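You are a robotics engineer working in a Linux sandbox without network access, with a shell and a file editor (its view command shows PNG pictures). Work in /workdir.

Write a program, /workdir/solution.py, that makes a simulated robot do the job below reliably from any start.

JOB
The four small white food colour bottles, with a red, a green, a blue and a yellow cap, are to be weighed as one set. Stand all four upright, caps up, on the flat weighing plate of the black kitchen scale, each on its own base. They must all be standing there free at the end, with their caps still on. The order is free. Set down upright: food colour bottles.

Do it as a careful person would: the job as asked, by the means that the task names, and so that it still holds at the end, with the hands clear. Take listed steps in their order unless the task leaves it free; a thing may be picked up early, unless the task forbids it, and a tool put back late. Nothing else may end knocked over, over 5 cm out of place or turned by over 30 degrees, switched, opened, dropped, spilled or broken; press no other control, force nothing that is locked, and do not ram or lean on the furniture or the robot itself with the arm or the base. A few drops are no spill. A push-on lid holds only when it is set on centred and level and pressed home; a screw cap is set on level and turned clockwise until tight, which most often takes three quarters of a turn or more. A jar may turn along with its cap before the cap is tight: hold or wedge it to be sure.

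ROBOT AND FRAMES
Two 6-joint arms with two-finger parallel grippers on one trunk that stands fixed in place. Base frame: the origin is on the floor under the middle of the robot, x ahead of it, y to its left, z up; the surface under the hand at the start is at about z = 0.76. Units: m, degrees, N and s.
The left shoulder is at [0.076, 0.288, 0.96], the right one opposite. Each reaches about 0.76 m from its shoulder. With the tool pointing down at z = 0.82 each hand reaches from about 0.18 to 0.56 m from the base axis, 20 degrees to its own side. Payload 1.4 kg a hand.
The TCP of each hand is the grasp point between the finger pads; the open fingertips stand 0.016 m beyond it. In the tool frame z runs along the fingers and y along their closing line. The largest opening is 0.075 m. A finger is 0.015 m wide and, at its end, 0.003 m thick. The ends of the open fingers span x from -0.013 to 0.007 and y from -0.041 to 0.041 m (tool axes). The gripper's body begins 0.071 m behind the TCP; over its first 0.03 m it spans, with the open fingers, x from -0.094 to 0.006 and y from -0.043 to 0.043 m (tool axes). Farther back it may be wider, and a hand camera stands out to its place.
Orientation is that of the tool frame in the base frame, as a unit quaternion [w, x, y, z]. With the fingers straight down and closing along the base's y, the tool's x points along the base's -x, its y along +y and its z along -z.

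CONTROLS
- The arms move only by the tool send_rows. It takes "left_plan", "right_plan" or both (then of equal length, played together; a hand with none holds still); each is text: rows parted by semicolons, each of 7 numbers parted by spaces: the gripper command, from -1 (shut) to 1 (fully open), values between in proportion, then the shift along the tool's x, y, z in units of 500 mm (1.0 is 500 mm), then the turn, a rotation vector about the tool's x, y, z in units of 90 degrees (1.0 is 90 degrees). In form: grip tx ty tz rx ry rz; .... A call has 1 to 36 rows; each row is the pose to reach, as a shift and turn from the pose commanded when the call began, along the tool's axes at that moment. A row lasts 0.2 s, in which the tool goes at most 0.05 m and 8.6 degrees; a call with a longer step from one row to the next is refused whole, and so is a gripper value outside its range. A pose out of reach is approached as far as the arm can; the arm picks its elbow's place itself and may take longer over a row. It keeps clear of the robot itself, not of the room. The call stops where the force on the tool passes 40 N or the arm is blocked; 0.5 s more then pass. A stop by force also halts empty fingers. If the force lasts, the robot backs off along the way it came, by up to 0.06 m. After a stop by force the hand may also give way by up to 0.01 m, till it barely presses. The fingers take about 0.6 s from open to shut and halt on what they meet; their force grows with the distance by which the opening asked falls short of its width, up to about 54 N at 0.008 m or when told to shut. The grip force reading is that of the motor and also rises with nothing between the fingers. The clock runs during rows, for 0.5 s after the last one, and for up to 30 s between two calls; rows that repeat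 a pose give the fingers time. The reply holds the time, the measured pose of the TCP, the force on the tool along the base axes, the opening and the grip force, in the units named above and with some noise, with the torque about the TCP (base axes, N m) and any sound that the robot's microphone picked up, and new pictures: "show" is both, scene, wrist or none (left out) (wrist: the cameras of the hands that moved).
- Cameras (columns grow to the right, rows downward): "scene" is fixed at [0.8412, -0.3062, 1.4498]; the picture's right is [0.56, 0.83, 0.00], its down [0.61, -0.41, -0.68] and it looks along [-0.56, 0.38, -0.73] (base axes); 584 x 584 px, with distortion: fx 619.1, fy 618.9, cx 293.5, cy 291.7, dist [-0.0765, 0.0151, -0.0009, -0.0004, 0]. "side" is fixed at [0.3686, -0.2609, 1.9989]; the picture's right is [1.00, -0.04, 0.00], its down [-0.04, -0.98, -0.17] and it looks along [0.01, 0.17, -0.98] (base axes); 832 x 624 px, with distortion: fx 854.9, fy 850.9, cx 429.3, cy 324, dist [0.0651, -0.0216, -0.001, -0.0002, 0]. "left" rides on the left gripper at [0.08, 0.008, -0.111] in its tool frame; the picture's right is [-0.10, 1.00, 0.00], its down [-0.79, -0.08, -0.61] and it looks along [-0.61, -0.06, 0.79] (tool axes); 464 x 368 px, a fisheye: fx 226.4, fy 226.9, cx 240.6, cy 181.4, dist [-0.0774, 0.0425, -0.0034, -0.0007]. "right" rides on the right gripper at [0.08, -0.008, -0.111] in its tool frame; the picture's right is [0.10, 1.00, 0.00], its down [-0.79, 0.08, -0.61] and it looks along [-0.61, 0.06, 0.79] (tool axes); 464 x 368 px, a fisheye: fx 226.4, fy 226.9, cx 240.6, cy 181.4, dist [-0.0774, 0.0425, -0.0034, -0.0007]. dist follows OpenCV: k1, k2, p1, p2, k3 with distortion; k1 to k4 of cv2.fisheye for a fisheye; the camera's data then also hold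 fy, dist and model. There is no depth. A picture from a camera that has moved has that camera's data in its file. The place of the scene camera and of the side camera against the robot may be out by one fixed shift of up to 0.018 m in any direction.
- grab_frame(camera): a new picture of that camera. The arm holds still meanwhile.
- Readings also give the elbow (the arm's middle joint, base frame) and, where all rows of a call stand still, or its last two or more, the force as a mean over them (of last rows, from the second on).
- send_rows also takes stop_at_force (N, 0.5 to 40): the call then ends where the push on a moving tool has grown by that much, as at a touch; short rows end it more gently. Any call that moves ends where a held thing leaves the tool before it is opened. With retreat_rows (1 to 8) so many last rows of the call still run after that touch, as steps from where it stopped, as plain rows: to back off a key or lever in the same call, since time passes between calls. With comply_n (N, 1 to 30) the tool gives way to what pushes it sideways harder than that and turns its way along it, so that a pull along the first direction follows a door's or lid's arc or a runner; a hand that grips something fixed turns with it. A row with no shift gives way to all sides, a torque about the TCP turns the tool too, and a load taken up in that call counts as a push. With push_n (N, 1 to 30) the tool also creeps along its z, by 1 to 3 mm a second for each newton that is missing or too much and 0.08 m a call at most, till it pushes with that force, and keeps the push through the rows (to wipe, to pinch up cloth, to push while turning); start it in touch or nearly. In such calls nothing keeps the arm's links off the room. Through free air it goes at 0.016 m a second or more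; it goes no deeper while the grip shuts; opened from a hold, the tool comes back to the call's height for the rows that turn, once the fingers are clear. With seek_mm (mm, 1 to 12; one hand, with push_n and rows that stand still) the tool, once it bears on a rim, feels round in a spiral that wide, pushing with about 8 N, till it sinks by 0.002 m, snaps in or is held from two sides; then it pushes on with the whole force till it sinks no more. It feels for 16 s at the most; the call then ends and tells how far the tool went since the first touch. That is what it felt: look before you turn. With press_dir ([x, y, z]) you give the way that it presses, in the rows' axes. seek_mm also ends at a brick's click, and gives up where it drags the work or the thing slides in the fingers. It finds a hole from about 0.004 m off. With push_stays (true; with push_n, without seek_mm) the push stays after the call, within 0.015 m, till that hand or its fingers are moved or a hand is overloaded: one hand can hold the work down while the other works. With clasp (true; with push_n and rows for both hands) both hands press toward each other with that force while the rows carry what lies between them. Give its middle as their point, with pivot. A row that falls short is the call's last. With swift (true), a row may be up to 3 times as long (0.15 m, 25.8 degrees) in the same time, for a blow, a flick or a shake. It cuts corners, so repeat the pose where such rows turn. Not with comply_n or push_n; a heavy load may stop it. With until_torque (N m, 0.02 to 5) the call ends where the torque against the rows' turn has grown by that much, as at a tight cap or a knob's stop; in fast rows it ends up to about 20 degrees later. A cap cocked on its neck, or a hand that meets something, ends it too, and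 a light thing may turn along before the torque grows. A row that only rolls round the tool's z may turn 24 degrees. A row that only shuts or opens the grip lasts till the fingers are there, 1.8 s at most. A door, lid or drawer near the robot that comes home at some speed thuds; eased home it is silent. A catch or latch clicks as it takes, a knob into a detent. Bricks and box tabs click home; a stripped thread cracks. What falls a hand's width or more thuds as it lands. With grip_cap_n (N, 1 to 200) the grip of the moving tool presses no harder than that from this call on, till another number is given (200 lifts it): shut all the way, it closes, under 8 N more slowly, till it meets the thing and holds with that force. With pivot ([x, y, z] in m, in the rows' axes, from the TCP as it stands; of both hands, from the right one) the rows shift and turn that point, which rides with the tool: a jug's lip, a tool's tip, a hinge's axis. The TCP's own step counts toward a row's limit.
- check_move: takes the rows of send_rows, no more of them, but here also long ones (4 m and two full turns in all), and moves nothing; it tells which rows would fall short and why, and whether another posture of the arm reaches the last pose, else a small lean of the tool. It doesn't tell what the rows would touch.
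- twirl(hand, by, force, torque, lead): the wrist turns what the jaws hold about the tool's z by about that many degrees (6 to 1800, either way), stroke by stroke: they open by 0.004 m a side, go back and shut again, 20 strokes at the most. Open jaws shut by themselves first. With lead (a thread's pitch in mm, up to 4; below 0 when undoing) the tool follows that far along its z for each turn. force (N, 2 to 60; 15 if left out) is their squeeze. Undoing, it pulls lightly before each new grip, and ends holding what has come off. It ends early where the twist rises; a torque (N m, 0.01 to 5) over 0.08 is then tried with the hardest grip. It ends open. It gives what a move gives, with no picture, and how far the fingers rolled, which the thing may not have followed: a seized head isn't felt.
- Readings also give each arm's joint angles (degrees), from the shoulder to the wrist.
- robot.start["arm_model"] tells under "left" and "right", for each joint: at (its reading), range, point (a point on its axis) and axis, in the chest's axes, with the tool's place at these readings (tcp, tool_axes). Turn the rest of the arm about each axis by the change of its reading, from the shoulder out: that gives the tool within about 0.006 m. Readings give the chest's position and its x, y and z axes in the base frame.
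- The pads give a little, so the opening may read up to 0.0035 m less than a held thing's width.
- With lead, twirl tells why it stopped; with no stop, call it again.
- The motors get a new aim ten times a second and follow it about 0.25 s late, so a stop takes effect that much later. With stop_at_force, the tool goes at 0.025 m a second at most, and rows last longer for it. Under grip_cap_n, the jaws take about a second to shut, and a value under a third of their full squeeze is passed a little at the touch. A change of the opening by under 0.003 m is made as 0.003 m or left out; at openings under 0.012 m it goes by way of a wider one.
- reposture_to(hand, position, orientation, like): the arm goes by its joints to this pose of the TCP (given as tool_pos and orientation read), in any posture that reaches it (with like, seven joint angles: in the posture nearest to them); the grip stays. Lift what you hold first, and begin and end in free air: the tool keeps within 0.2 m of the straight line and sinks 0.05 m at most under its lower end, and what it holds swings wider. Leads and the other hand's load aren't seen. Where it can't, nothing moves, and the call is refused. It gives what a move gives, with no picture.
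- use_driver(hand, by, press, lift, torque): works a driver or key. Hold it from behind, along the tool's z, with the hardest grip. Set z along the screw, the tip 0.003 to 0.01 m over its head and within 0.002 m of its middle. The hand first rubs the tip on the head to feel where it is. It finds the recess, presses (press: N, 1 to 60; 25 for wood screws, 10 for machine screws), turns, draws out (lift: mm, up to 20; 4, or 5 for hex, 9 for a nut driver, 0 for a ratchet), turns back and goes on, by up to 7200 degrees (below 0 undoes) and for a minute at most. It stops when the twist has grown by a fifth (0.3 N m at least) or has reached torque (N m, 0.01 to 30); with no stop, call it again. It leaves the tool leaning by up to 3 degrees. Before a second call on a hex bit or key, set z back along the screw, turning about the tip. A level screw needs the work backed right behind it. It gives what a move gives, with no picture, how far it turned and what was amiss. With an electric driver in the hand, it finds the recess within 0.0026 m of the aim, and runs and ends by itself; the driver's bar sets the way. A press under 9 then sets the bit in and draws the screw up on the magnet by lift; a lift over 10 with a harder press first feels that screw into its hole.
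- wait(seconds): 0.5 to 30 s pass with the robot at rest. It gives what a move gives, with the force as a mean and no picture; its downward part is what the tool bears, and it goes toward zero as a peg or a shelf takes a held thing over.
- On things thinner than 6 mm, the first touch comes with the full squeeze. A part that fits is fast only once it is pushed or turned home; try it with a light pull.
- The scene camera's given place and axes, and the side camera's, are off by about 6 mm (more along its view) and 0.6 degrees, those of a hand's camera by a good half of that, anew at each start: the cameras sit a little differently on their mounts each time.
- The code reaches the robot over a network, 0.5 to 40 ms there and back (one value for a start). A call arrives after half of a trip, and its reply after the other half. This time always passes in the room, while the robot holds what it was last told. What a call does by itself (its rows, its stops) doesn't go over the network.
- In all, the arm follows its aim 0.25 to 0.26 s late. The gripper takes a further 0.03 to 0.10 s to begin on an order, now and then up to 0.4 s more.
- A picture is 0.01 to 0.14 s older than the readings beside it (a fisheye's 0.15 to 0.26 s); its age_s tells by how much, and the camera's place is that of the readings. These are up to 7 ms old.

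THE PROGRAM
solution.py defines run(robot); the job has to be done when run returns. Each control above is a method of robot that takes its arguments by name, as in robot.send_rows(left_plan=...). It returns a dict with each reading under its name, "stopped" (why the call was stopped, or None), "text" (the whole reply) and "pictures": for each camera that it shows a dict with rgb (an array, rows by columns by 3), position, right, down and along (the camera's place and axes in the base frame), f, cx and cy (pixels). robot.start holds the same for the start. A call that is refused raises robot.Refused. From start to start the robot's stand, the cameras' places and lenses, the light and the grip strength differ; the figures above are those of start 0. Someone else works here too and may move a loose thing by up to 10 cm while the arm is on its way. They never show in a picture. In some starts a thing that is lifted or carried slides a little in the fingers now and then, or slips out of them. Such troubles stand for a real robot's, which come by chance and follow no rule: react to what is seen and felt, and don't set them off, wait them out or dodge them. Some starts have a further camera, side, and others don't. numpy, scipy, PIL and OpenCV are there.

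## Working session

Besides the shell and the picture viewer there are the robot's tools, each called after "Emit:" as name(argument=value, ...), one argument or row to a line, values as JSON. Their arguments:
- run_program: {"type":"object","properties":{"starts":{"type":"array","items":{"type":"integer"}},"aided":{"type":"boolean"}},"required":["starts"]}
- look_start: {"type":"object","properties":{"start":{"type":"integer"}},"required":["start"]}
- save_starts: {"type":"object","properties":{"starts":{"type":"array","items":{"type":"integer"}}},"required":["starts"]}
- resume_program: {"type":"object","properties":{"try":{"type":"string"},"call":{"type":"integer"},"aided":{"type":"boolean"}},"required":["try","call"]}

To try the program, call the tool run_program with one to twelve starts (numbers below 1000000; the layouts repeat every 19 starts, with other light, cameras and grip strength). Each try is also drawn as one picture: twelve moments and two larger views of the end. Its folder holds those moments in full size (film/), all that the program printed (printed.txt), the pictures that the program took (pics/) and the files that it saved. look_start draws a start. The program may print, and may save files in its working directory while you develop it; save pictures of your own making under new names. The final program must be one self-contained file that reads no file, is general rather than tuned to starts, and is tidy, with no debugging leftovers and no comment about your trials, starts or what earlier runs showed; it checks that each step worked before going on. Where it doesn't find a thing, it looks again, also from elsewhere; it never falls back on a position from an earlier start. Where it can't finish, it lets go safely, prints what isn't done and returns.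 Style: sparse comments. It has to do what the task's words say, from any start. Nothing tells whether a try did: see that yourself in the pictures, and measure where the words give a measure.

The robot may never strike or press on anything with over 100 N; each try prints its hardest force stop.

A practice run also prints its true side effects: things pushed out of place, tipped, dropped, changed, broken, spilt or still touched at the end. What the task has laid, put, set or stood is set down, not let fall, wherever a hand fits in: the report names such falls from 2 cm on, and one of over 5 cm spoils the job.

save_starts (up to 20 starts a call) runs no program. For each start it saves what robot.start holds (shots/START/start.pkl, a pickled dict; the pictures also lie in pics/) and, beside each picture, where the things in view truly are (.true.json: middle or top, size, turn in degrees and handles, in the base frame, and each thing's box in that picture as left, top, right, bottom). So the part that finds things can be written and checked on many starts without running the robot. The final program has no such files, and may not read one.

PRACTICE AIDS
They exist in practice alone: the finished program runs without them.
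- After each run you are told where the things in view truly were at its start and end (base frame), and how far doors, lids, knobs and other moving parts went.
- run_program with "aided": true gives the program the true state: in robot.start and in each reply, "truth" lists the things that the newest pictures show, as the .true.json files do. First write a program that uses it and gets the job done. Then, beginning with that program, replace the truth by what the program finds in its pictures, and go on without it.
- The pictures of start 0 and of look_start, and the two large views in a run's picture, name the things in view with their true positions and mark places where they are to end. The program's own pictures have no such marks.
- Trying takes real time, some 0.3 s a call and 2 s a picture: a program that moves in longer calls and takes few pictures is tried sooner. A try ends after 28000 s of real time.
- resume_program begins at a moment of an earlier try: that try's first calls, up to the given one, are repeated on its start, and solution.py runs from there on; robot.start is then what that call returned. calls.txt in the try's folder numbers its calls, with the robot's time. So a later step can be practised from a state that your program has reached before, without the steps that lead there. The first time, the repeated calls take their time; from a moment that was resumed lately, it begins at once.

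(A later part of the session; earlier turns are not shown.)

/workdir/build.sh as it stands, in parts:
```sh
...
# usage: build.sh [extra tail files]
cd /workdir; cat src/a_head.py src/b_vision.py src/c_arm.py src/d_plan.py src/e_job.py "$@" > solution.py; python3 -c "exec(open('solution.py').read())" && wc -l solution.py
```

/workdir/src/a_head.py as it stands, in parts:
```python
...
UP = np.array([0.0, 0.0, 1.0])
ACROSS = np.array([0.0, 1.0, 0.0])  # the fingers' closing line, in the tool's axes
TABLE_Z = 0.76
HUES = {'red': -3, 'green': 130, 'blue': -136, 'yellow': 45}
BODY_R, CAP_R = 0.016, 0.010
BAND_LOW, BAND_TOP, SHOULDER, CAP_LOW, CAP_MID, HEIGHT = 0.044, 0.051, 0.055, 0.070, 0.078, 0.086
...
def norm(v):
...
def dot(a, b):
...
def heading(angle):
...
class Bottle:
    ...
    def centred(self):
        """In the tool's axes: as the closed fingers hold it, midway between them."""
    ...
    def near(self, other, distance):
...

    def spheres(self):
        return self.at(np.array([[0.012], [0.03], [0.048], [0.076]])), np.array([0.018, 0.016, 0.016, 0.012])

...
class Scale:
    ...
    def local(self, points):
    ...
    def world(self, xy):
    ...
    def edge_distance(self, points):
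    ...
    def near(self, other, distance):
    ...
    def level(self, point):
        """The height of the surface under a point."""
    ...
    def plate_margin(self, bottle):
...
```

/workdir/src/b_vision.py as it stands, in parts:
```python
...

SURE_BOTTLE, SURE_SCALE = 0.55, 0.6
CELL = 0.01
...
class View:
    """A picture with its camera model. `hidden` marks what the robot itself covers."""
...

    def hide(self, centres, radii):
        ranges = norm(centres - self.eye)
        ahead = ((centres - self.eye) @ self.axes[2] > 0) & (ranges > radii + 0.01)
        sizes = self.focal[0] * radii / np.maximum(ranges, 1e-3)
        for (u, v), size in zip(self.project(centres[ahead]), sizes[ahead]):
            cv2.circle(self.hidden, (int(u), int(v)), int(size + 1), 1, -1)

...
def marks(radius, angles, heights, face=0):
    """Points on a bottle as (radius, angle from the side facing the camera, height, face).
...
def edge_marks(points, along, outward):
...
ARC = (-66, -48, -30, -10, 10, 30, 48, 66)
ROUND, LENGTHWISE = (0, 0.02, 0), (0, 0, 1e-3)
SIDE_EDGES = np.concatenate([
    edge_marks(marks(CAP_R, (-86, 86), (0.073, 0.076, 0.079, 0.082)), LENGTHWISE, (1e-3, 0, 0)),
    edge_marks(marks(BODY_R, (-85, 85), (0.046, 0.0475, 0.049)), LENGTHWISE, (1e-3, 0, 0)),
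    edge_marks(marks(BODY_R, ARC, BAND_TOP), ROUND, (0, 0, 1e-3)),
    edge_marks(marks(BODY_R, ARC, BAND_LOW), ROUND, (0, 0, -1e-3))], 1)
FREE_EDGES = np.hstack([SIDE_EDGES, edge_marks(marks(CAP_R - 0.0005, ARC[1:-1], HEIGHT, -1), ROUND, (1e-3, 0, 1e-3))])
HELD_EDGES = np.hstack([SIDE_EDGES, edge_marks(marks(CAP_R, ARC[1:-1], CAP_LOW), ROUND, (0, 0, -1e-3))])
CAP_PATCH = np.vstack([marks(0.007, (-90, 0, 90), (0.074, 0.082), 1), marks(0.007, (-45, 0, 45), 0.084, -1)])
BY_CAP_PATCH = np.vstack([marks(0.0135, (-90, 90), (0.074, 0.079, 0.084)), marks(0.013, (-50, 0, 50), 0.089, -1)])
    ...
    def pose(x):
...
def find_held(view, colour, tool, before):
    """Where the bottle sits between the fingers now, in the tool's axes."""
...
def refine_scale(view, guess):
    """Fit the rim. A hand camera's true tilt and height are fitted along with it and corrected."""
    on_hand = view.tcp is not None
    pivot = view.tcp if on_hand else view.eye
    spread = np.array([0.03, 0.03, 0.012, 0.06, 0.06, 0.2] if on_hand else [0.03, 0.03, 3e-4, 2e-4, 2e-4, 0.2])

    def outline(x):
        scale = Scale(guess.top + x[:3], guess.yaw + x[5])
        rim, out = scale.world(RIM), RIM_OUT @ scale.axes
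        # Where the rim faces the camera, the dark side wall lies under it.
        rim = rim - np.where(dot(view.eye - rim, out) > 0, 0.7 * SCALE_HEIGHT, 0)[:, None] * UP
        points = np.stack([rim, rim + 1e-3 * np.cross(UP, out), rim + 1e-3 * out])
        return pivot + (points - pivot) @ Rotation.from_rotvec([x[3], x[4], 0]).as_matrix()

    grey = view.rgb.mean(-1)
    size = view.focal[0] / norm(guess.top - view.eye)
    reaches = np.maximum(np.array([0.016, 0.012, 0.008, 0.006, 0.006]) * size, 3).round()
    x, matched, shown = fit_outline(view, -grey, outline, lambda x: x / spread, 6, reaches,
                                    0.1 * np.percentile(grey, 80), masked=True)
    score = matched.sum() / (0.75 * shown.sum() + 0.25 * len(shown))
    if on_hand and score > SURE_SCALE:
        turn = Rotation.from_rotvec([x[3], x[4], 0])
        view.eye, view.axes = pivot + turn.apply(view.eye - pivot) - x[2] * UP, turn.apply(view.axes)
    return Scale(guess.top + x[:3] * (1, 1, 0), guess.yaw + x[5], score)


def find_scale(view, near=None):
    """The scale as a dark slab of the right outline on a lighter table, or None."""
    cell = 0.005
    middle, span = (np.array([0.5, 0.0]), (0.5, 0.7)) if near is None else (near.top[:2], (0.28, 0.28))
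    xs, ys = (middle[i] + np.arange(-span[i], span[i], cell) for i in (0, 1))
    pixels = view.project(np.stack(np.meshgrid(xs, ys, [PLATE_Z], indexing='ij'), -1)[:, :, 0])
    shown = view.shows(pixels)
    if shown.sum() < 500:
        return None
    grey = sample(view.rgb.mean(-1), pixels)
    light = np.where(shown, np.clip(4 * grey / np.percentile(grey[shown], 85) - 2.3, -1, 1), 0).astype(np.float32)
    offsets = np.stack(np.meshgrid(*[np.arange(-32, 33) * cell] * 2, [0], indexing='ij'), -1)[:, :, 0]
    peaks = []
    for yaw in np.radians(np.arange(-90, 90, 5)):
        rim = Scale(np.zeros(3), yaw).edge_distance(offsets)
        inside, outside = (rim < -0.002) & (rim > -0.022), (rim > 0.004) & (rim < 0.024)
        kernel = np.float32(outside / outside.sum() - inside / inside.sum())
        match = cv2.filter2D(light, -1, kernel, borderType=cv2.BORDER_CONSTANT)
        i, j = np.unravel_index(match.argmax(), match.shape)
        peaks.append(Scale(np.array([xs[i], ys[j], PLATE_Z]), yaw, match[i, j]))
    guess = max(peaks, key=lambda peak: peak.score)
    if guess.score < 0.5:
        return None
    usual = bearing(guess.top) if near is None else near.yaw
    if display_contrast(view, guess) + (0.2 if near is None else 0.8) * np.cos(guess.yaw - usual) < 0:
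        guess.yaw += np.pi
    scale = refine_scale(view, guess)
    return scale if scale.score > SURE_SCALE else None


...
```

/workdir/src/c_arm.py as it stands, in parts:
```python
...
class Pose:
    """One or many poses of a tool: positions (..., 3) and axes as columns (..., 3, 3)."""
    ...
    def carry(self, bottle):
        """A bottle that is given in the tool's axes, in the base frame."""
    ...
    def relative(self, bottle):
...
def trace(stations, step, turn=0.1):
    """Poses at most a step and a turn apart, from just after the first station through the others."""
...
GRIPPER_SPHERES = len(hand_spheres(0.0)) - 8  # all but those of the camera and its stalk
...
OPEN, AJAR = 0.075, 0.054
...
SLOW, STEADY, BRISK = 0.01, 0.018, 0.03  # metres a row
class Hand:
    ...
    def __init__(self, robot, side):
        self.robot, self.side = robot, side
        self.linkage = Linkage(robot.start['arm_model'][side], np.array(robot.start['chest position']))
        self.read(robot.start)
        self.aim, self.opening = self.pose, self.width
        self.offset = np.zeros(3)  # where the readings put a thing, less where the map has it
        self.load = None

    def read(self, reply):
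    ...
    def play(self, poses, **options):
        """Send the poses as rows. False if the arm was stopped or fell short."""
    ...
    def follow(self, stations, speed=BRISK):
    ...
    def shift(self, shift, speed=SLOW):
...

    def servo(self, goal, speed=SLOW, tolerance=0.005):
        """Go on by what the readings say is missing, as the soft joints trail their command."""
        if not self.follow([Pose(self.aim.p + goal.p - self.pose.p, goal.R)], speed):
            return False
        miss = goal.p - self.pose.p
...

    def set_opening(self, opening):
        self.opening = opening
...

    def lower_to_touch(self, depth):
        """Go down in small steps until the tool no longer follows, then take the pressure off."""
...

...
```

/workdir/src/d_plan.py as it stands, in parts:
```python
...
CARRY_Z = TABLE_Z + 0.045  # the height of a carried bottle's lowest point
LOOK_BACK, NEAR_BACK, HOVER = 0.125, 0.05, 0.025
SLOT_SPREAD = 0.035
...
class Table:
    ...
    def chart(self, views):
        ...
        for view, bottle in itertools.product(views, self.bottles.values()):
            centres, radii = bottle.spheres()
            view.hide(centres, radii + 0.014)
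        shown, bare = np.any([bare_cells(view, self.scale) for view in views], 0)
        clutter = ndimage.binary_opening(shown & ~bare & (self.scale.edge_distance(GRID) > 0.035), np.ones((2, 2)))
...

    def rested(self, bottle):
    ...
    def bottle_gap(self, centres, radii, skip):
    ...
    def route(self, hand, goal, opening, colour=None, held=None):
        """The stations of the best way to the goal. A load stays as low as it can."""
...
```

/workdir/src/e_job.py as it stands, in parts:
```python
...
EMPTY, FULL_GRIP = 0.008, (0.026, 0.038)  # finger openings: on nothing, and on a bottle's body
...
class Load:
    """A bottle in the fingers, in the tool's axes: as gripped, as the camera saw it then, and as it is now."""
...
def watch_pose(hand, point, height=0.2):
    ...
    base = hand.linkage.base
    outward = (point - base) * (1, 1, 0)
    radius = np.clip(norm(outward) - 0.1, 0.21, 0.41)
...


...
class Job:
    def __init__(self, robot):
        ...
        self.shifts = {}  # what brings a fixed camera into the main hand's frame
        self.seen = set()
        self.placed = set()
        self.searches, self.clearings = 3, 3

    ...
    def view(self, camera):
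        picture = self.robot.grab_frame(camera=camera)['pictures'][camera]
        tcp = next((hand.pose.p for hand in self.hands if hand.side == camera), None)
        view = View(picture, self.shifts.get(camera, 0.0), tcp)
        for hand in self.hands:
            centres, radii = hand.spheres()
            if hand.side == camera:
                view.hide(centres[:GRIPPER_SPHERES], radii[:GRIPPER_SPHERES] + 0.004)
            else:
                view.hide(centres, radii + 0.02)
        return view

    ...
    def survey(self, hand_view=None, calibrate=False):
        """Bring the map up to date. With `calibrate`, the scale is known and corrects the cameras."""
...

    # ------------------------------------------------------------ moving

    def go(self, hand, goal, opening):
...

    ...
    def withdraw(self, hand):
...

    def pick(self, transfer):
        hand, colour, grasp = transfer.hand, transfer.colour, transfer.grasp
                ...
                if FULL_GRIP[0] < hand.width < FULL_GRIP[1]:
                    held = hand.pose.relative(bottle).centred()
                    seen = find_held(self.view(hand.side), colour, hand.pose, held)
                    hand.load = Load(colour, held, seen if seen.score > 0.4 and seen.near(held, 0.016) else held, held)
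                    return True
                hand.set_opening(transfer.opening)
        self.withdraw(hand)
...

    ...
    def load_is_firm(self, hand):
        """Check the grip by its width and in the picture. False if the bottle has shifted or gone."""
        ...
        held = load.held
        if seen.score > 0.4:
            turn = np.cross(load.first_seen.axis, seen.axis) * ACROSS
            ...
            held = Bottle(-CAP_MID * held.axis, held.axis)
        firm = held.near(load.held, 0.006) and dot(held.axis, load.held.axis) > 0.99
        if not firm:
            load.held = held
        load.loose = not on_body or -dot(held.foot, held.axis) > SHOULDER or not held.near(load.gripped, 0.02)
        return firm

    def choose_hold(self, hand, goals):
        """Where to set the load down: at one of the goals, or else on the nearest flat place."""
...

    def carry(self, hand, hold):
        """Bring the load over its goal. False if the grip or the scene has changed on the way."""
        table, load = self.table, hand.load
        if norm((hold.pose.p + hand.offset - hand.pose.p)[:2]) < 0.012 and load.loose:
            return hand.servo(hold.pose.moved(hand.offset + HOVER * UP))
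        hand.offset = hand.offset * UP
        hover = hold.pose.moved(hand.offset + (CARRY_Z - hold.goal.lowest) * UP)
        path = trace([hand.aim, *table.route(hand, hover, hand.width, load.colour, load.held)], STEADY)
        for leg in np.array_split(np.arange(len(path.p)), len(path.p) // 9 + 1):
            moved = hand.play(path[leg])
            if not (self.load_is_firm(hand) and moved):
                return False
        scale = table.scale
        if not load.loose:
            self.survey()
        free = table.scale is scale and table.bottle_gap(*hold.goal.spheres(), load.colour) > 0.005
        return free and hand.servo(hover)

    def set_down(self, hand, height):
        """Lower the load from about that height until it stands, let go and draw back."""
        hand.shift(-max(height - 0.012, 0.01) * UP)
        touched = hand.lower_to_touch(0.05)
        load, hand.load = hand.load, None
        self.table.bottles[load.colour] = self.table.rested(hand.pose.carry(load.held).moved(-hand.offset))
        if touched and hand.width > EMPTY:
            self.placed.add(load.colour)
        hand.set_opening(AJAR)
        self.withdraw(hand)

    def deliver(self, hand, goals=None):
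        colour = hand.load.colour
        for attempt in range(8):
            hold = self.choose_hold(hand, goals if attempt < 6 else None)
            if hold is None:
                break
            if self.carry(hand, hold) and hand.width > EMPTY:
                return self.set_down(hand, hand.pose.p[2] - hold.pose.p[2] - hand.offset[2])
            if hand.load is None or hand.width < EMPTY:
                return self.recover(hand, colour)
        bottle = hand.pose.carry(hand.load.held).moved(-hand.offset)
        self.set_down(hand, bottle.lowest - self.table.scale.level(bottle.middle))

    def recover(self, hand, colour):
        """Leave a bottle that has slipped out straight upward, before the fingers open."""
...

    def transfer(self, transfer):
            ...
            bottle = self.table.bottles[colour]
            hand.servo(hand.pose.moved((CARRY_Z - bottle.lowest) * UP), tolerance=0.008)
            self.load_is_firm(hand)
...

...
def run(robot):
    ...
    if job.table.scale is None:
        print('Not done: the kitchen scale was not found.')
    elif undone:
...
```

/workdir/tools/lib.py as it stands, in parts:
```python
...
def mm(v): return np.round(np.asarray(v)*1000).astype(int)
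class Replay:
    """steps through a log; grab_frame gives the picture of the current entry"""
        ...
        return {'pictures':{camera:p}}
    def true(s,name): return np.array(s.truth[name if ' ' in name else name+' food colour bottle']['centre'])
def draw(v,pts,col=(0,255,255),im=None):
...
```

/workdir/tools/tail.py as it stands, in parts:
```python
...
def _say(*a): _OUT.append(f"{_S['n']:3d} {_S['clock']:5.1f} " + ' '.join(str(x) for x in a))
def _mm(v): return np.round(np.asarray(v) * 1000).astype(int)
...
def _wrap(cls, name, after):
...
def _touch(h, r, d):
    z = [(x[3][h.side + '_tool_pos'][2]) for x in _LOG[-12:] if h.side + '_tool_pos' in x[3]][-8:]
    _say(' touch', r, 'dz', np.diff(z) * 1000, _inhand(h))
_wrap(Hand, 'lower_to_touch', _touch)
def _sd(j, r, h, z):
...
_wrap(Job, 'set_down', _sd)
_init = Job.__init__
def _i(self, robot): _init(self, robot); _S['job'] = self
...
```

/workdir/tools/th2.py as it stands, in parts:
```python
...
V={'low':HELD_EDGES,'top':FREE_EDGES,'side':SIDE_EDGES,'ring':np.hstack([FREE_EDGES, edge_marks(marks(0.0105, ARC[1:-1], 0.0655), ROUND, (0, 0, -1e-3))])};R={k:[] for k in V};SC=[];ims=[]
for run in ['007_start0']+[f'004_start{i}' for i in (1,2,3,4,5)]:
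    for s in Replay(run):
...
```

View /workdir/view/a.png

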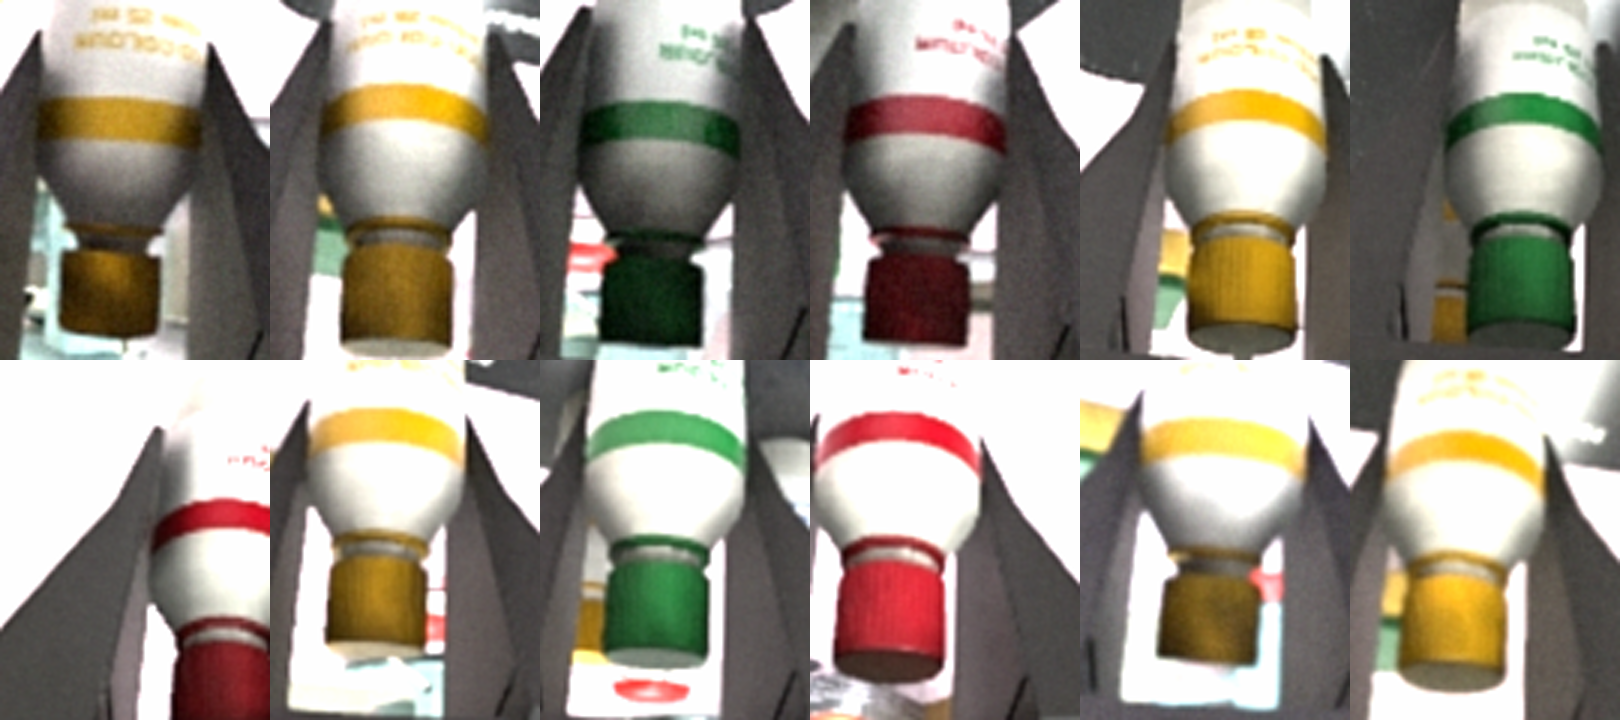

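```bash
cd /workdir && python3 - <<'E'
v=open('src/b_vision.py').read()
v=v.replace("HELD_EDGES = np.hstack([SIDE_EDGES, edge_marks(marks(CAP_R, ARC[1:-1], CAP_LOW), ROUND, (0, 0, -1e-3))])\n","").replace("HELD_EDGES","SIDE_EDGES")
v=v.replace('''    """Fit the rim. A hand camera's true tilt and height are fitted along with it and corrected."""''','''    """Fit the rim. Also gives the tilt and the height by which a hand's camera turns out to be off."""''')
old=v[v.index("    if on_hand and score > SURE_SCALE:"):v.index("def find_scale")]
v=v.replace(old,'''    return Scale(guess.top + x[:3] * (1, 1, 0), guess.yaw + x[5], score), Rotation.from_rotvec([x[3], x[4], 0]), x[2]


''')
v=v.replace('''    scale = refine_scale(view, guess)
    return scale if scale.score > SURE_SCALE else None
''','''    scale, tilt, rise = refine_scale(view, guess)
    if scale.score < SURE_SCALE:
        return None
    if view.tcp is not None:
        view.eye, view.axes = view.tcp + tilt.apply(view.eye - view.tcp) - rise * UP, tilt.apply(view.axes)
    return scale
''')
v=v.replace('''    """The scale as a dark slab of the right outline on a lighter table, or None."""''','''    """The scale as a dark slab of the right outline, or None. Finding it also levels a hand camera's view."""''')
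v=v.replace('''    def hide(self, centres, radii):
''','''    def hide(self, centres, radii, margin):
        radii = radii + margin
''')
open('src/b_vision.py','w').write(v)
p=open('src/d_plan.py').read()
p=p.replace('''            centres, radii = bottle.spheres()
            view.hide(centres, radii + 0.014)
''','''            view.hide(*bottle.spheres(), 0.014)
''')
open('src/d_plan.py','w').write(p)
j=open('src/e_job.py').read()
j=j.replace("radii[:GRIPPER_SPHERES] + 0.004)","radii[:GRIPPER_SPHERES], 0.004)").replace("view.hide(centres, radii + 0.02)","view.hide(centres, radii, 0.02)")
open('src/e_job.py','w').write(j)
E
cat > tools/th1.py <<'E'
from lib import *
rng=np.random.default_rng(0);E={}
for run in ['007_start0']+[f'004_start{i}' for i in (1,2,3,4,5)]:
    for s in Replay(run):
        h=s.job.hands[1]
        if s.cam!='right' or not 0.026<h.width<0.036 or 50<s.n<160 and run[2]=='7': continue
        top=s.true('kitchen scale')+[0,0,.009];sc=Scale(top,0.)
        if sc.edge_distance(h.pose.p)>-.02: continue
        v=s.job.view('right')
        for c in HUES:
            if c+' food colour bottle' in s.truth: v.hide(*Bottle(s.true(c)-.041*UP+rng.normal(0,.004,3),UP).spheres(),.006)
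        line=f'{run[4:]} {s.n} '
        for k in range(5):
            g=top+rng.normal(0,.009,3)*[1,1,.5];yaw=rng.normal(0,.04)
            fits=[refine_scale(v,Scale(g+d,yaw))[0] for d in 0.012*np.vstack([np.zeros(3),heading(np.arange(4)*np.pi/2)])]
            f=max(fits,key=lambda f:f.score);line+=f' {mm(fits[0].top-top)[:2]}{fits[0].score:.2f}>{mm(f.top-top)[:2]}{f.score:.2f}|'
        print(line)
E
python3 tools/th1.py
```

```text
start0 22  [ 1 -2]0.78>[ 1 -2]0.78| [ 1 -2]0.78>[ 1 -2]0.78| [ 1 -2]0.78>[ 1 -2]0.78| [ 2 -2]0.78>[ 2 -2]0.78| [ 2 -2]0.78>[ 2 -2]0.78|
start0 50  [-2 -3]0.76>[-2 -3]0.76| [-2 -3]0.76>[-2 -3]0.76| [-2 -3]0.76>[-2 -3]0.76| [-2 -3]0.76>[-2 -3]0.76| [-3 -3]0.76>[-3 -3]0.76|
start0 179  [-4 -4]0.70>[-4 -4]0.70| [-3 -4]0.68>[-3 -4]0.70| [-4 -4]0.67>[-3 -4]0.70| [-4 -3]0.67>[-3 -4]0.70| [-3 -4]0.70>[-3 -4]0.70|
start0 181  [ 1 -5]0.90>[ 1 -5]0.90| [ 1 -5]0.90>[ 1 -5]0.90| [ 1 -5]0.90>[ 1 -5]0.90| [ 1 -5]0.90>[ 1 -5]0.90| [ 1 -5]0.90>[ 1 -5]0.90|
start0 214  [-3 -7]0.70>[-3 -7]0.70| [-3 -7]0.70>[-3 -7]0.71| [6 0]0.50>[-4 -6]0.68| [-4 -7]0.68>[-3 -7]0.70| [-3 -7]0.70>[-3 -7]0.70|
start0 249  [-3 -8]0.75>[-3 -8]0.75| [-3 -8]0.75>[-3 -8]0.75| [-3 -9]0.76>[-3 -9]0.76| [-3 -8]0.75>[-3 -8]0.75| [-3 -8]0.75>[-3 -8]0.75|
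start1 13  [3 5]0.80>[3 5]0.80| [3 5]0.80>[3 5]0.80| [3 5]0.80>[3 5]0.80| [3 4]0.80>[3 4]0.80| [3 4]0.80>[3 4]0.80|
start1 28  [-22   3]0.23>[-36  14]0.63| [ 3 12]0.67>[ 3 12]0.68| [ 3 12]0.67>[ 3 12]0.68| [ 2 12]0.67>[ 2 12]0.67| [ 3 12]0.68>[ 3 12]0.68|
start1 43  [-8  8]0.69>[ 3 10]0.92| [3 6]0.92>[3 6]0.92| [3 8]0.92>[3 8]0.92| [3 9]0.92>[3 9]0.92| [-8  7]0.69>[3 8]0.92|
start1 58  [ 1 15]0.69>[ 1 16]0.72| [ 1 15]0.72>[ 1 15]0.72| [ 1 15]0.72>[ 1 15]0.74| [ 1 14]0.69>[ 1 15]0.72| [ 1 16]0.72>[ 1 15]0.74|
start2 13  [ 3 -5]0.80>[ 3 -5]0.80| [ 3 -5]0.80>[ 3 -5]0.80| [ 2 -5]0.80>[ 2 -5]0.80| [ 3 -5]0.80>[ 3 -5]0.80| [ 4 -5]0.80>[ 4 -5]0.80|
start2 28  [ 4 -4]0.71>[ 4 -4]0.71| [ 4 -4]0.71>[ 4 -4]0.71| [ 5 -4]0.70>[ 4 -4]0.71| [ 5 -4]0.70>[ 5 -4]0.71| [ 4 -4]0.71>[ 4 -4]0.71|
start2 43  [ 5 -4]0.90>[ 5 -4]0.90| [ 5 -4]0.90>[ 5 -4]0.90| [ 5 -4]0.90>[ 5 -4]0.90| [ 5 -4]0.90>[ 5 -4]0.90| [ 5 -4]0.90>[ 5 -4]0.90|
start2 58  [ 4 -6]0.74>[ 4 -7]0.75| [ 5 -5]0.74>[ 5 -5]0.74| [ 4 -5]0.74>[ 4 -5]0.74| [ 4 -6]0.74>[ 4 -6]0.74| [ 4 -5]0.74>[ 4 -5]0.74|
start3 13  [-1  1]0.78>[-1  1]0.78| [-1  1]0.78>[-1  1]0.78| [-1  1]0.78>[-1  1]0.78| [-1  1]0.78>[-1  1]0.78| [0 1]0.78>[0 1]0.78|
start3 28  [-4  5]0.68>[-4  5]0.68| [-3  7]0.68>[-3  7]0.68| [-2  5]0.68>[-3  5]0.70| [-2  6]0.68>[-2  6]0.68| [-2  5]0.68>[-3  5]0.70|
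start4 13  [ 4 -7]0.82>[ 4 -7]0.82| [ 4 -7]0.82>[ 4 -7]0.82| [ 4 -7]0.82>[ 4 -7]0.82| [ 4 -7]0.82>[ 4 -7]0.82| [ 4 -7]0.82>[ 4 -7]0.82|
start4 28  [ 7 -5]0.72>[ 8 -5]0.73| [ 7 -4]0.72>[ 7 -4]0.72| [ 7 -4]0.72>[ 7 -4]0.72| [ 8 -4]0.72>[ 8 -4]0.72| [ 8 -4]0.72>[ 8 -4]0.72|
start4 43  [ 5 -5]0.91>[ 5 -5]0.91| [ 5 -5]0.91>[ 5 -5]0.91| [ 5 -5]0.91>[ 5 -5]0.91| [ 5 -5]0.91>[ 5 -5]0.91| [ 5 -4]0.91>[ 5 -4]0.91|
start4 58  [8 0]0.75>[ 8 -1]0.76| [ 8 -1]0.76>[ 8 -1]0.76| [8 0]0.75>[8 0]0.75| [8 0]0.75>[8 0]0.76| [8 0]0.75>[8 0]0.76|
start5 13  [-2  2]0.80>[-2  2]0.80| [-2  1]0.80>[-2  1]0.80| [-3  2]0.80>[-3  2]0.80| [-2  2]0.80>[-2  2]0.80| [-2  2]0.80>[-2  2]0.80|
start5 28  [-2  5]0.71>[-2  5]0.71| [-2  6]0.71>[-2  6]0.71| [-3  6]0.71>[-3  6]0.71| [-3  6]0.71>[-3  6]0.71| [-2  5]0.71>[-2  5]0.71|
start5 43  [-2  3]0.90>[-2  3]0.90| [-2  3]0.90>[-2  3]0.90| [-2  3]0.90>[-2  3]0.90| [17 -1]0.70>[-2  3]0.90| [-2  3]0.90>[-2  3]0.90|
start5 58  [-2  8]0.70>[-2  8]0.70| [-2  8]0.70>[-2  8]0.70| [-2  8]0.70>[-2  8]0.70| [-2  8]0.70>[-2  8]0.70| [22  6]0.59>[-2  8]0.70|
```

```bash
cd /workdir && python3 - <<'E'
a=open('src/c_arm.py').read()
old=a[a.index("    def lower_to_touch"):a.index("    def spheres(self):\n        return [np")]
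a=a.replace(old,'''    def lower_to(self, goal):
        """Go down in small steps until the tool no longer follows, then take the pressure off."""
        top, stalls = self.pose.p[2], 0
        way = goal.p + 0.012 * UP - self.pose.p
        if way[2] < 0 and not self.shift(way):
            return True
        for _ in range(18):
            height = self.pose.p[2]
            if not self.shift(-0.004 * UP):
                return True
            stalls = stalls + 1 if height - self.pose.p[2] < 0.001 else 0
            # The joints stick at the outset, so an early stall counts only if it lasts.
            if stalls >= (4 if top - height < 0.005 else 2 if height > goal.p[2] + 0.007 else 1):
                self.shift(0.003 * stalls * UP)
                return True
        return False

''')
a=a.replace('''        self.load = None
''','''        self.camera_shift = np.zeros(3)  # in the tool's axes
        self.load = None
''')
open('src/c_arm.py','w').write(a)
j=open('src/e_job.py').read()
j=j.replace('''        tcp = next((hand.pose.p for hand in self.hands if hand.side == camera), None)
        view = View(picture, self.shifts.get(camera, 0.0), tcp)
        for hand in self.hands:
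            centres, radii = hand.spheres()
            if hand.side == camera:
''','''        owner = next((hand for hand in self.hands if hand.side == camera), None)
        if owner:
            view = View(picture, owner.pose.R @ owner.camera_shift, owner.pose.p)
        else:
            view = View(picture, self.shifts.get(camera, 0.0))
        for hand in self.hands:
            centres, radii = hand.spheres()
            if hand is owner:
''')
j=j.replace('''        self.seen = set()
        self.placed''','''        self.plate_offset = np.zeros(3)
        self.seen = set()
        self.placed''')
j=j.replace('''    # ------------------------------------------------------------ moving
''','''    def align(self, hand, goal):
        """Measure the scale again from just over the goal, where the arm's errors are those that count."""
        view, scale = self.view(hand.side), self.table.scale
        for colour, bottle in self.table.bottles.items():
            bottle = hand.pose.carry(hand.load.held) if colour == hand.load.colour else bottle.moved(hand.offset)
            view.hide(*bottle.spheres(), 0.006)
        nudges = np.vstack([np.zeros(3), 0.012 * heading(np.arange(4) * np.pi / 2)])
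        fit = max((refine_scale(view, Scale(scale.top + hand.offset + nudge, scale.yaw))[0] for nudge in nudges),
                  key=lambda each: each.score)
        offset = (fit.world(scale.local(goal.foot)) - goal.foot) * LEVEL
        if fit.score > SURE_SCALE and norm(offset - hand.offset * LEVEL) < 0.028:
            self.plate_offset = offset
            hand.offset = offset + hand.offset * UP

    # ------------------------------------------------------------ moving
''')
j=j.replace('''                    held = hand.pose.relative(bottle).centred()
                    seen = find_held(self.view(hand.side), colour, hand.pose, held)
                    hand.load = Load(colour, held, seen if seen.score > 0.4 and seen.near(held, 0.016) else held, held)
                    return True
''','''                    self.note_load(hand, colour, hand.pose.relative(bottle).centred())
                    return True
''')
j=j.replace('''    def pick(self, transfer):''','''    def note_load(self, hand, colour, held):
        seen = find_held(self.view(hand.side), colour, hand.pose, held)
        if seen.score < SURE_HELD or not seen.near(held, 0.016):
            seen = held
        # The bottle is midway between the fingers, so any sideways offset in the picture is the camera's.
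        hand.camera_shift = hand.camera_shift - seen.middle * ACROSS
        hand.load = Load(colour, held, seen.centred(), held)

    def pick(self, transfer):''')
j=j.replace("if seen.score > 0.4:","if seen.score > SURE_HELD:")
j=j.replace('''        firm = held.near(load.held, 0.006) and dot(held.axis, load.held.axis) > 0.99
        if not firm:
            load.held = held
        load.loose = not on_body or -dot(held.foot, held.axis) > SHOULDER or not held.near(load.gripped, 0.02)
        return firm
''','''        if held.near(load.held, 0.006) and dot(held.axis, load.held.axis) > 0.99 and (on_body or load.loose):
            return True
        load.held, load.loose = held, not (on_body and held.near(load.gripped, 0.012))
        return False
''')
old=j[j.index("    def carry(self, hand, hold):"):j.index("    def recover(self")]
new='''    def carry(self, hand, hold):
        """Bring the load over its goal. False if the grip or the scene has changed on the way."""
        table, load = self.table, hand.load
        if load.loose and norm((hold.pose.p + hand.offset - hand.pose.p) * LEVEL) < 0.012:
            return True
        on_plate = table.scale.plate_margin(hold.goal) > 0
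        if on_plate and not load.loose:
            hand.offset = self.plate_offset + hand.offset * UP
        hover = hold.pose.moved((CARRY_Z - hold.goal.lowest) * UP)
        path = trace([hand.aim, *table.route(hand, hover.moved(hand.offset), hand.width, load.colour, load.held)], STEADY)
        for leg in np.array_split(np.arange(len(path.p)), len(path.p) // 9 + 1):
            moved = hand.play(path[leg])
            if not (self.load_is_firm(hand) and moved):
                return False
        if not load.loose:
            scale = table.scale
            self.survey()
            if table.scale is not scale or table.bottle_gap(*hold.goal.spheres(), load.colour) < 0.005:
                return False
            if on_plate:
                self.align(hand, hold.goal)
        return hand.servo(hover.moved(hand.offset), axes=LEVEL)

    def set_down(self, hand, pose):
        """Lower the load until it stands, which should be at about this pose; let go and draw back."""
        touched = hand.lower_to(pose)
        load, hand.load = hand.load, None
        if hand.width < EMPTY:
            return self.recover(hand, load.colour)
        self.table.bottles[load.colour] = self.table.rested(hand.pose.carry(load.held).moved(-hand.offset))
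        if touched:
            self.placed.add(load.colour)
        hand.set_opening(AJAR)
        self.withdraw(hand)

    def deliver(self, hand, goals=None):
        colour = hand.load.colour
        for attempt in range(8):
            if hand.load is None:
                break
            hold = self.choose_hold(hand, goals if attempt < 6 else None)
            if hold is None:
                break
            if self.carry(hand, hold):
                return self.set_down(hand, hold.pose.moved(hand.offset))
        if hand.load is None:
            return self.recover(hand, colour)
        bottle = hand.pose.carry(hand.load.held).moved(-hand.offset)
        self.set_down(hand, hand.pose.moved((self.table.scale.level(bottle.middle) - bottle.lowest) * UP))

'''
j=j.replace(old,new)
j=j.replace("tolerance=0.008)","tolerance=0.008, axes=UP)")
j=j.replace("(point - base) * (1, 1, 0)","(point - base) * LEVEL")
open('src/e_job.py','w').write(j)
a=open('src/c_arm.py').read()
old=a[a.index("    def servo("):a.index("    def set_opening")]
a=a.replace(old,'''    def servo(self, goal, tolerance=0.005, axes=1.0):
        """Go on by what the readings say is missing along these axes, as the soft joints trail their command."""
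        if not self.follow([Pose(self.aim.p + (goal.p - self.pose.p) * axes, goal.R)], SLOW):
            return False
        miss = (goal.p - self.pose.p) * axes
        return norm(miss) < tolerance or self.shift(0.6 * miss)

''')
open('src/c_arm.py','w').write(a)
h=open('src/a_head.py').read()
h=h.replace("ACROSS =","LEVEL = 1 - UP\nACROSS =")
open('src/a_head.py','w').write(h)
v=open('src/b_vision.py').read()
v=v.replace("SURE_BOTTLE, SURE_SCALE = 0.55, 0.6","SURE_BOTTLE, SURE_HELD, SURE_SCALE = 0.55, 0.4, 0.6").replace("x[:3] * (1, 1, 0)","x[:3] * LEVEL")
open('src/b_vision.py','w').write(v)
p=open('src/d_plan.py').read()
p=p.replace("LOOK_BACK, NEAR_BACK, HOVER = 0.125, 0.05, 0.025","LOOK_BACK, NEAR_BACK = 0.125, 0.05")
open('src/d_plan.py','w').write(p)
t=open('tools/tail.py').read()
t=t.replace("'lower_to_touch'","'lower_to'").replace("_say(' touch', r, 'dz', np.diff(z) * 1000,","_say(' touch', r, 'off', _mm(h.pose.p - d.p), 'dz', np.diff(z) * 1000,")
t=t.replace("_init = Job","_wrap(Job, 'align', lambda j, r, h, g: _say(' align', _mm(h.offset)))\n_init = Job")
open('tools/tail.py','w').write(t)
E
cat > tools/rep.py <<'E'
import sys,glob,re
# short report of the debug logs of a batch
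for d in sorted(glob.glob(f'runs/{sys.argv[1]}*'),key=lambda d:int(d.split('start')[-1])):
    try: L=open(d+'/debug.txt').read().split('\n')
    except Exception: print(d,'no debug');continue
    downs=[l for l in L if ' down ' in l];picks=sum(' pick ' in l for l in L)
    print(d[5:],'t',L[-2].split()[1],'picks',picks,downs[-1].split('down')[1] if downs else '', 'touch dz',[re.search(r'off \[(.*?)\]',l).group(1).split()[2] for l in L if ' touch ' in l])
    for l in L:
        if 'MOVED' in l:
            a,b=[list(map(int,x.split())) for x in re.findall(r'\[([-\d ]+)\]',l)]
            if max(abs(x-y) for x,y in zip(a,b))<13: continue
        if any(k in l for k in('!!','False t','False n','sight False','pick False','touch False','hold None','dbg error','spots',' route ')): print('     ',l[:200])
E
./build.sh tools/tail.py
```

```text
1411 solution.py
```

Emit:
run_program(
  starts=[0,1,3,7,8,9],
  aided=true,
)

```text
start 0: the program ran to its end; ended at 158 s after 144 calls; force stops 0; side effects: none; picture: runs/008_start0/film.png
truly, at the start (base frame, m): red food colour bottle middle [0.36, 0.04, 0.801], turned -90.0 degrees; kitchen scale pan top [0.468, -0.16, 0.778], turned -90.0 degrees; green food colour bottle middle [0.49, 0.08, 0.801], turned -90.0 degrees; blue food colour bottle middle [0.63, 0.04, 0.801], turned -90.0 degrees; yellow food colour bottle middle [0.63, -0.07, 0.801], turned -90.0 degrees; lid middle [0.36, 0.04, 0.838], turned -90.0 degrees; lid middle [0.49, 0.08, 0.838], turned -90.0 degrees; kitchen scale tare button middle [0.364, -0.215, 0.779], slid to -0.0 (shut 0.0, open 0.002); kitchen scale middle [0.45, -0.16, 0.769], turned -90.0 degrees; lid middle [0.63, 0.04, 0.838], turned -90.0 degrees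; lid middle [0.63, -0.07, 0.838], turned -90.0 degrees
truly, at the end (base frame, m): red food colour bottle middle [0.438, -0.125, 0.819], turned -81.0 degrees; kitchen scale pan top [0.468, -0.16, 0.778], turned -90.0 degrees; green food colour bottle middle [0.435, -0.195, 0.819], turned -88.0 degrees; blue food colour bottle middle [0.51, -0.124, 0.819], turned -116.0 degrees; yellow food colour bottle middle [0.517, -0.192, 0.819], turned -86.0 degrees; lid middle [0.435, -0.195, 0.856], turned -88.0 degrees; kitchen scale tare button middle [0.364, -0.215, 0.779], slid to -0.0 (shut 0.0, open 0.002); lid middle [0.438, -0.125, 0.856], turned -81.0 degrees; lid middle [0.517, -0.192, 0.856], turned -86.0 degrees; kitchen scale middle [0.45, -0.16, 0.769], turned -90.0 degrees; lid middle [0.51, -0.124, 0.856], turned -116.0 degrees
truly, parts that move: kitchen scale tare button slides from 0 (shut) to 2 (open) mm: -0 at the start, -0 to -0 on the way, -0 at the end; dial turns from 0 (shut) to 355 (open) degrees: 0 at the start, 0 to 0 on the way, 0 at the end; white mixer planetary hub turns from 0 (shut) to 360 (open) degrees: -0 at the start, -0 to -0 on the way, -0 at the end; white mixer whisk turns from 0 (shut) to 360 (open) degrees: 0 at the start, 0 to 0 on the way, 0 at the end
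Done: all four bottles stand on the weighing plate.

start 1: the program ran to its end; ended at 186 s after 176 calls; force stops 0; side effects: none; picture: runs/008_start1/film.png
truly, at the start (base frame, m): red food colour bottle middle [0.26, -0.01, 0.801], turned -90.0 degrees; kitchen scale pan top [0.368, -0.21, 0.778], turned -90.0 degrees; green food colour bottle middle [0.39, 0.03, 0.801], turned -90.0 degrees; blue food colour bottle middle [0.53, -0.01, 0.801], turned -90.0 degrees; yellow food colour bottle middle [0.53, -0.12, 0.801], turned -90.0 degrees; lid middle [0.26, -0.01, 0.838], turned -90.0 degrees; kitchen scale middle [0.35, -0.21, 0.769], turned -90.0 degrees; kitchen scale tare button middle [0.264, -0.265, 0.779], slid to -0.0 (shut 0.0, open 0.002); lid middle [0.39, 0.03, 0.838], turned -90.0 degrees; lid middle [0.53, -0.12, 0.838], turned -90.0 degrees; lid middle [0.53, -0.01, 0.838], turned -90.0 degrees; sponge middle [0.61, -0.27, 0.776]; dial middle [0.699, -0.105, 0.808], turned to 0.0 degrees (shut 0.0, open 355.0); kitchen timer middle [0.699, -0.105, 0.777], turned -90.0 degrees
truly, at the end (base frame, m): red food colour bottle middle [0.336, -0.177, 0.819], turned -93.0 degrees; kitchen scale pan top [0.368, -0.21, 0.778], turned -90.0 degrees; green food colour bottle middle [0.34, -0.245, 0.819], turned -109.0 degrees; blue food colour bottle middle [0.411, -0.175, 0.819], turned -86.0 degrees; yellow food colour bottle middle [0.411, -0.242, 0.819], turned -85.0 degrees; lid middle [0.34, -0.245, 0.856], turned -109.0 degrees; lid middle [0.336, -0.177, 0.856], turned -93.0 degrees; kitchen scale tare button middle [0.264, -0.265, 0.779], slid to -0.0 (shut 0.0, open 0.002); lid middle [0.411, -0.242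, 0.856], turned -85.0 degrees; lid middle [0.411, -0.175, 0.856], turned -86.0 degrees; kitchen scale middle [0.35, -0.21, 0.769], turned -90.0 degrees; clamshell lid middle [0.484, 0.625, 1.026], turned to 180.0 degrees (shut 0.0, open 180.0); paper gift bag middle [0.49, 0.631, 0.894]; piping template sheet middle [0.507, 0.634, 0.897], its own corners [[0.472, 0.717, 0.76], [0.539, 0.55, 0.76], [0.531, 0.547, 1.036], [0.464, 0.714, 1.036]], 15% lying open; sponge middle [0.61, -0.27, 0.776]
truly, parts that move: kitchen scale tare button slides from 0 (shut) to 2 (open) mm: -0 at the start, -0 to -0 on the way, -0 at the end; dial turns from 0 (shut) to 355 (open) degrees: 0 at the start, 0 to 0 on the way, 0 at the end; clamshell lid turns from 0 (shut) to 180 (open) degrees: 180 at the start, 180 to 180 on the way, 180 at the end; white mixer whisk turns from 0 (shut) to 360 (open) degrees: 0 at the start, 0 to 0 on the way, 0 at the end; white mixer planetary hub turns from 0 (shut) to 360 (open) degrees: -0 at the start, -0 to -0 on the way, -0 at the end
Done: all four bottles stand on the weighing plate.

start 3: the program ran to its end; ended at 159 s after 145 calls; force stops 0; side effects: none; picture: runs/008_start3/film.png
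truly, at the start (base frame, m): red food colour bottle middle [0.36, 0.04, 0.801], turned -90.0 degrees; kitchen scale pan top [0.468, -0.16, 0.778], turned -90.0 degrees; green food colour bottle middle [0.49, 0.08, 0.801], turned -90.0 degrees; blue food colour bottle middle [0.63, 0.04, 0.801], turned -90.0 degrees; yellow food colour bottle middle [0.63, -0.07, 0.801], turned -90.0 degrees; lid middle [0.36, 0.04, 0.838], turned -90.0 degrees; lid middle [0.49, 0.08, 0.838], turned -90.0 degrees; kitchen scale tare button middle [0.364, -0.215, 0.779], slid to -0.0 (shut 0.0, open 0.002); kitchen scale middle [0.45, -0.16, 0.769], turned -90.0 degrees; lid middle [0.63, 0.04, 0.838], turned -90.0 degrees; lid middle [0.63, -0.07, 0.838], turned -90.0 degrees
truly, at the end (base frame, m): red food colour bottle middle [0.44, -0.124, 0.819], turned -99.0 degrees; kitchen scale pan top [0.468, -0.16, 0.778], turned -90.0 degrees; green food colour bottle middle [0.434, -0.202, 0.819], turned -81.0 degrees; blue food colour bottle middle [0.515, -0.191, 0.819], turned -98.0 degrees; yellow food colour bottle middle [0.508, -0.12, 0.819], turned -100.0 degrees; lid middle [0.434, -0.202, 0.856], turned -81.0 degrees; kitchen scale tare button middle [0.364, -0.215, 0.779], slid to -0.0 (shut 0.0, open 0.002); lid middle [0.44, -0.124, 0.856], turned -99.0 degrees; lid middle [0.515, -0.191, 0.856], turned -98.0 degrees; kitchen scale middle [0.45, -0.16, 0.769], turned -90.0 degrees; lid middle [0.508, -0.12, 0.856], turned -100.0 degrees
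truly, parts that move: kitchen scale tare button slides from 0 (shut) to 2 (open) mm: -0 at the start, -0 to -0 on the way, -0 at the end; dial turns from 0 (shut) to 355 (open) degrees: 0 at the start, 0 to 0 on the way, 0 at the end; white mixer planetary hub turns from 0 (shut) to 360 (open) degrees: -0 at the start, -0 to -0 on the way, -0 at the end
Done: all four bottles stand on the weighing plate.

start 7: the program ran to its end; ended at 188 s after 175 calls; force stops 0; side effects: none; picture: runs/008_start7/film.png
truly, at the start (base frame, m): red food colour bottle middle [0.26, -0.01, 0.801], turned -90.0 degrees; kitchen scale pan top [0.368, -0.21, 0.778], turned -90.0 degrees; green food colour bottle middle [0.39, 0.03, 0.801], turned -90.0 degrees; blue food colour bottle middle [0.53, -0.01, 0.801], turned -90.0 degrees; yellow food colour bottle middle [0.53, -0.12, 0.801], turned -90.0 degrees; lid middle [0.26, -0.01, 0.838], turned -90.0 degrees; lid middle [0.39, 0.03, 0.838], turned -90.0 degrees; kitchen scale tare button middle [0.264, -0.265, 0.779], slid to -0.0 (shut 0.0, open 0.002); kitchen scale middle [0.35, -0.21, 0.769], turned -90.0 degrees; lid middle [0.53, -0.01, 0.838], turned -90.0 degrees; lid middle [0.53, -0.12, 0.838], turned -90.0 degrees; sponge middle [0.61, -0.27, 0.776]
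truly, at the end (base frame, m): red food colour bottle middle [0.343, -0.174, 0.819], turned -84.0 degrees; kitchen scale pan top [0.368, -0.21, 0.778], turned -90.0 degrees; green food colour bottle middle [0.334, -0.247, 0.819], turned -110.0 degrees; blue food colour bottle middle [0.411, -0.173, 0.819], turned -104.0 degrees; yellow food colour bottle middle [0.403, -0.246, 0.819], turned -84.0 degrees; lid middle [0.334, -0.247, 0.856], turned -110.0 degrees; lid middle [0.403, -0.246, 0.856], turned -84.0 degrees; kitchen scale tare button middle [0.264, -0.265, 0.779], slid to -0.0 (shut 0.0, open 0.002); lid middle [0.343, -0.174, 0.856], turned -84.0 degrees; lid middle [0.411, -0.173, 0.856], turned -104.0 degrees; kitchen scale middle [0.35, -0.21, 0.769], turned -90.0 degrees; paper gift bag middle [0.49, 0.631, 0.894]; piping template sheet middle [0.507, 0.634, 0.897], its own corners [[0.472, 0.717, 0.76], [0.539, 0.55, 0.76], [0.531, 0.547, 1.036], [0.464, 0.714, 1.036]], 15% lying open; sponge middle [0.61, -0.27, 0.776]
truly, parts that move: kitchen scale tare button slides from 0 (shut) to 2 (open) mm: -0 at the start, -0 to -0 on the way, -0 at the end; clamshell lid turns from 0 (shut) to 180 (open) degrees: 180 at the start, 180 to 180 on the way, 180 at the end; dial turns from 0 (shut) to 355 (open) degrees: 0 at the start, 0 to 0 on the way, 0 at the end; white mixer planetary hub turns from 0 (shut) to 360 (open) degrees: -0 at the start, -0 to -0 on the way, -0 at the end; white mixer whisk turns from 0 (shut) to 360 (open) degrees: 0 at the start, 0 to 0 on the way, 0 at the end
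Done: all four bottles stand on the weighing plate.

start 8: the program ran to its end; ended at 156 s after 145 calls; force stops 0; side effects: none; picture: runs/008_start8/film.png
truly, at the start (base frame, m): red food colour bottle middle [0.31, 0.04, 0.801], turned -90.0 degrees; kitchen scale pan top [0.418, -0.16, 0.778], turned -90.0 degrees; green food colour bottle middle [0.44, 0.08, 0.801], turned -90.0 degrees; blue food colour bottle middle [0.58, 0.04, 0.801], turned -90.0 degrees; yellow food colour bottle middle [0.58, -0.07, 0.801], turned -90.0 degrees; lid middle [0.31, 0.04, 0.838], turned -90.0 degrees; lid middle [0.44, 0.08, 0.838], turned -90.0 degrees; kitchen scale tare button middle [0.314, -0.215, 0.779], slid to -0.0 (shut 0.0, open 0.002); kitchen scale middle [0.4, -0.16, 0.769], turned -90.0 degrees; lid middle [0.58, 0.04, 0.838], turned -90.0 degrees; lid middle [0.58, -0.07, 0.838], turned -90.0 degrees; sponge middle [0.66, -0.22, 0.776]
truly, at the end (base frame, m): red food colour bottle middle [0.396, -0.115, 0.819], turned -132.0 degrees; kitchen scale pan top [0.418, -0.16, 0.778], turned -90.0 degrees; green food colour bottle middle [0.462, -0.12, 0.819], turned -126.0 degrees; blue food colour bottle middle [0.395, -0.191, 0.819], turned -93.0 degrees; yellow food colour bottle middle [0.463, -0.194, 0.819], turned -85.0 degrees; lid middle [0.395, -0.191, 0.856], turned -93.0 degrees; kitchen scale tare button middle [0.314, -0.215, 0.779], slid to -0.0 (shut 0.0, open 0.002); lid middle [0.463, -0.194, 0.856], turned -85.0 degrees; lid middle [0.396, -0.115, 0.856], turned -132.0 degrees; kitchen scale middle [0.4, -0.16, 0.769], turned -90.0 degrees; lid middle [0.462, -0.12, 0.856], turned -126.0 degrees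; clamshell lid middle [0.533, 0.675, 1.026], turned to 180.0 degrees (shut 0.0, open 180.0)
truly, parts that move: kitchen scale tare button slides from 0 (shut) to 2 (open) mm: -0 at the start, -0 to -0 on the way, -0 at the end; clamshell lid turns from 0 (shut) to 180 (open) degrees: 180 at the start, 180 to 180 on the way, 180 at the end; dial turns from 0 (shut) to 355 (open) degrees: 0 at the start, 0 to 0 on the way, 0 at the end; white mixer planetary hub turns from 0 (shut) to 360 (open) degrees: -0 at the start, -0 to -0 on the way, -0 at the end
Done: all four bottles stand on the weighing plate.

start 9: the program ran to its end; ended at 149 s after 138 calls; force stops 0; side effects: none; picture: runs/008_start9/film.png
truly, at the start (base frame, m): red food colour bottle middle [0.36, 0.04, 0.801], turned -90.0 degrees; kitchen scale pan top [0.468, -0.16, 0.778], turned -90.0 degrees; green food colour bottle middle [0.49, 0.08, 0.801], turned -90.0 degrees; blue food colour bottle middle [0.63, 0.04, 0.801], turned -90.0 degrees; yellow food colour bottle middle [0.63, -0.07, 0.801], turned -90.0 degrees; lid middle [0.36, 0.04, 0.838], turned -90.0 degrees; kitchen scale tare button middle [0.364, -0.215, 0.779], slid to -0.0 (shut 0.0, open 0.002); lid middle [0.49, 0.08, 0.838], turned -90.0 degrees; kitchen scale middle [0.45, -0.16, 0.769], turned -90.0 degrees; lid middle [0.63, -0.07, 0.838], turned -90.0 degrees; lid middle [0.63, 0.04, 0.838], turned -90.0 degrees; sponge middle [0.71, -0.22, 0.776]
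truly, at the end (base frame, m): red food colour bottle middle [0.44, -0.121, 0.819], turned -99.0 degrees; kitchen scale pan top [0.468, -0.16, 0.778], turned -90.0 degrees; green food colour bottle middle [0.435, -0.197, 0.819], turned -94.0 degrees; blue food colour bottle middle [0.513, -0.193, 0.819], turned -94.0 degrees; yellow food colour bottle middle [0.508, -0.12, 0.819], turned -104.0 degrees; lid middle [0.435, -0.197, 0.856], turned -94.0 degrees; kitchen scale tare button middle [0.364, -0.215, 0.779], slid to -0.0 (shut 0.0, open 0.002); lid middle [0.44, -0.121, 0.856], turned -99.0 degrees; lid middle [0.513, -0.193, 0.856], turned -94.0 degrees; kitchen scale middle [0.45, -0.16, 0.769], turned -90.0 degrees; lid middle [0.508, -0.12, 0.856], turned -104.0 degrees
truly, parts that move: kitchen scale tare button slides from 0 (shut) to 2 (open) mm: -0 at the start, -0 to -0 on the way, -0 at the end; dial turns from 0 (shut) to 355 (open) degrees: 0 at the start, 0 to 0 on the way, 0 at the end; white mixer planetary hub turns from 0 (shut) to 360 (open) degrees: -0 at the start, -0 to -0 on the way, -0 at the end
Done: all four bottles stand on the weighing plate.
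```

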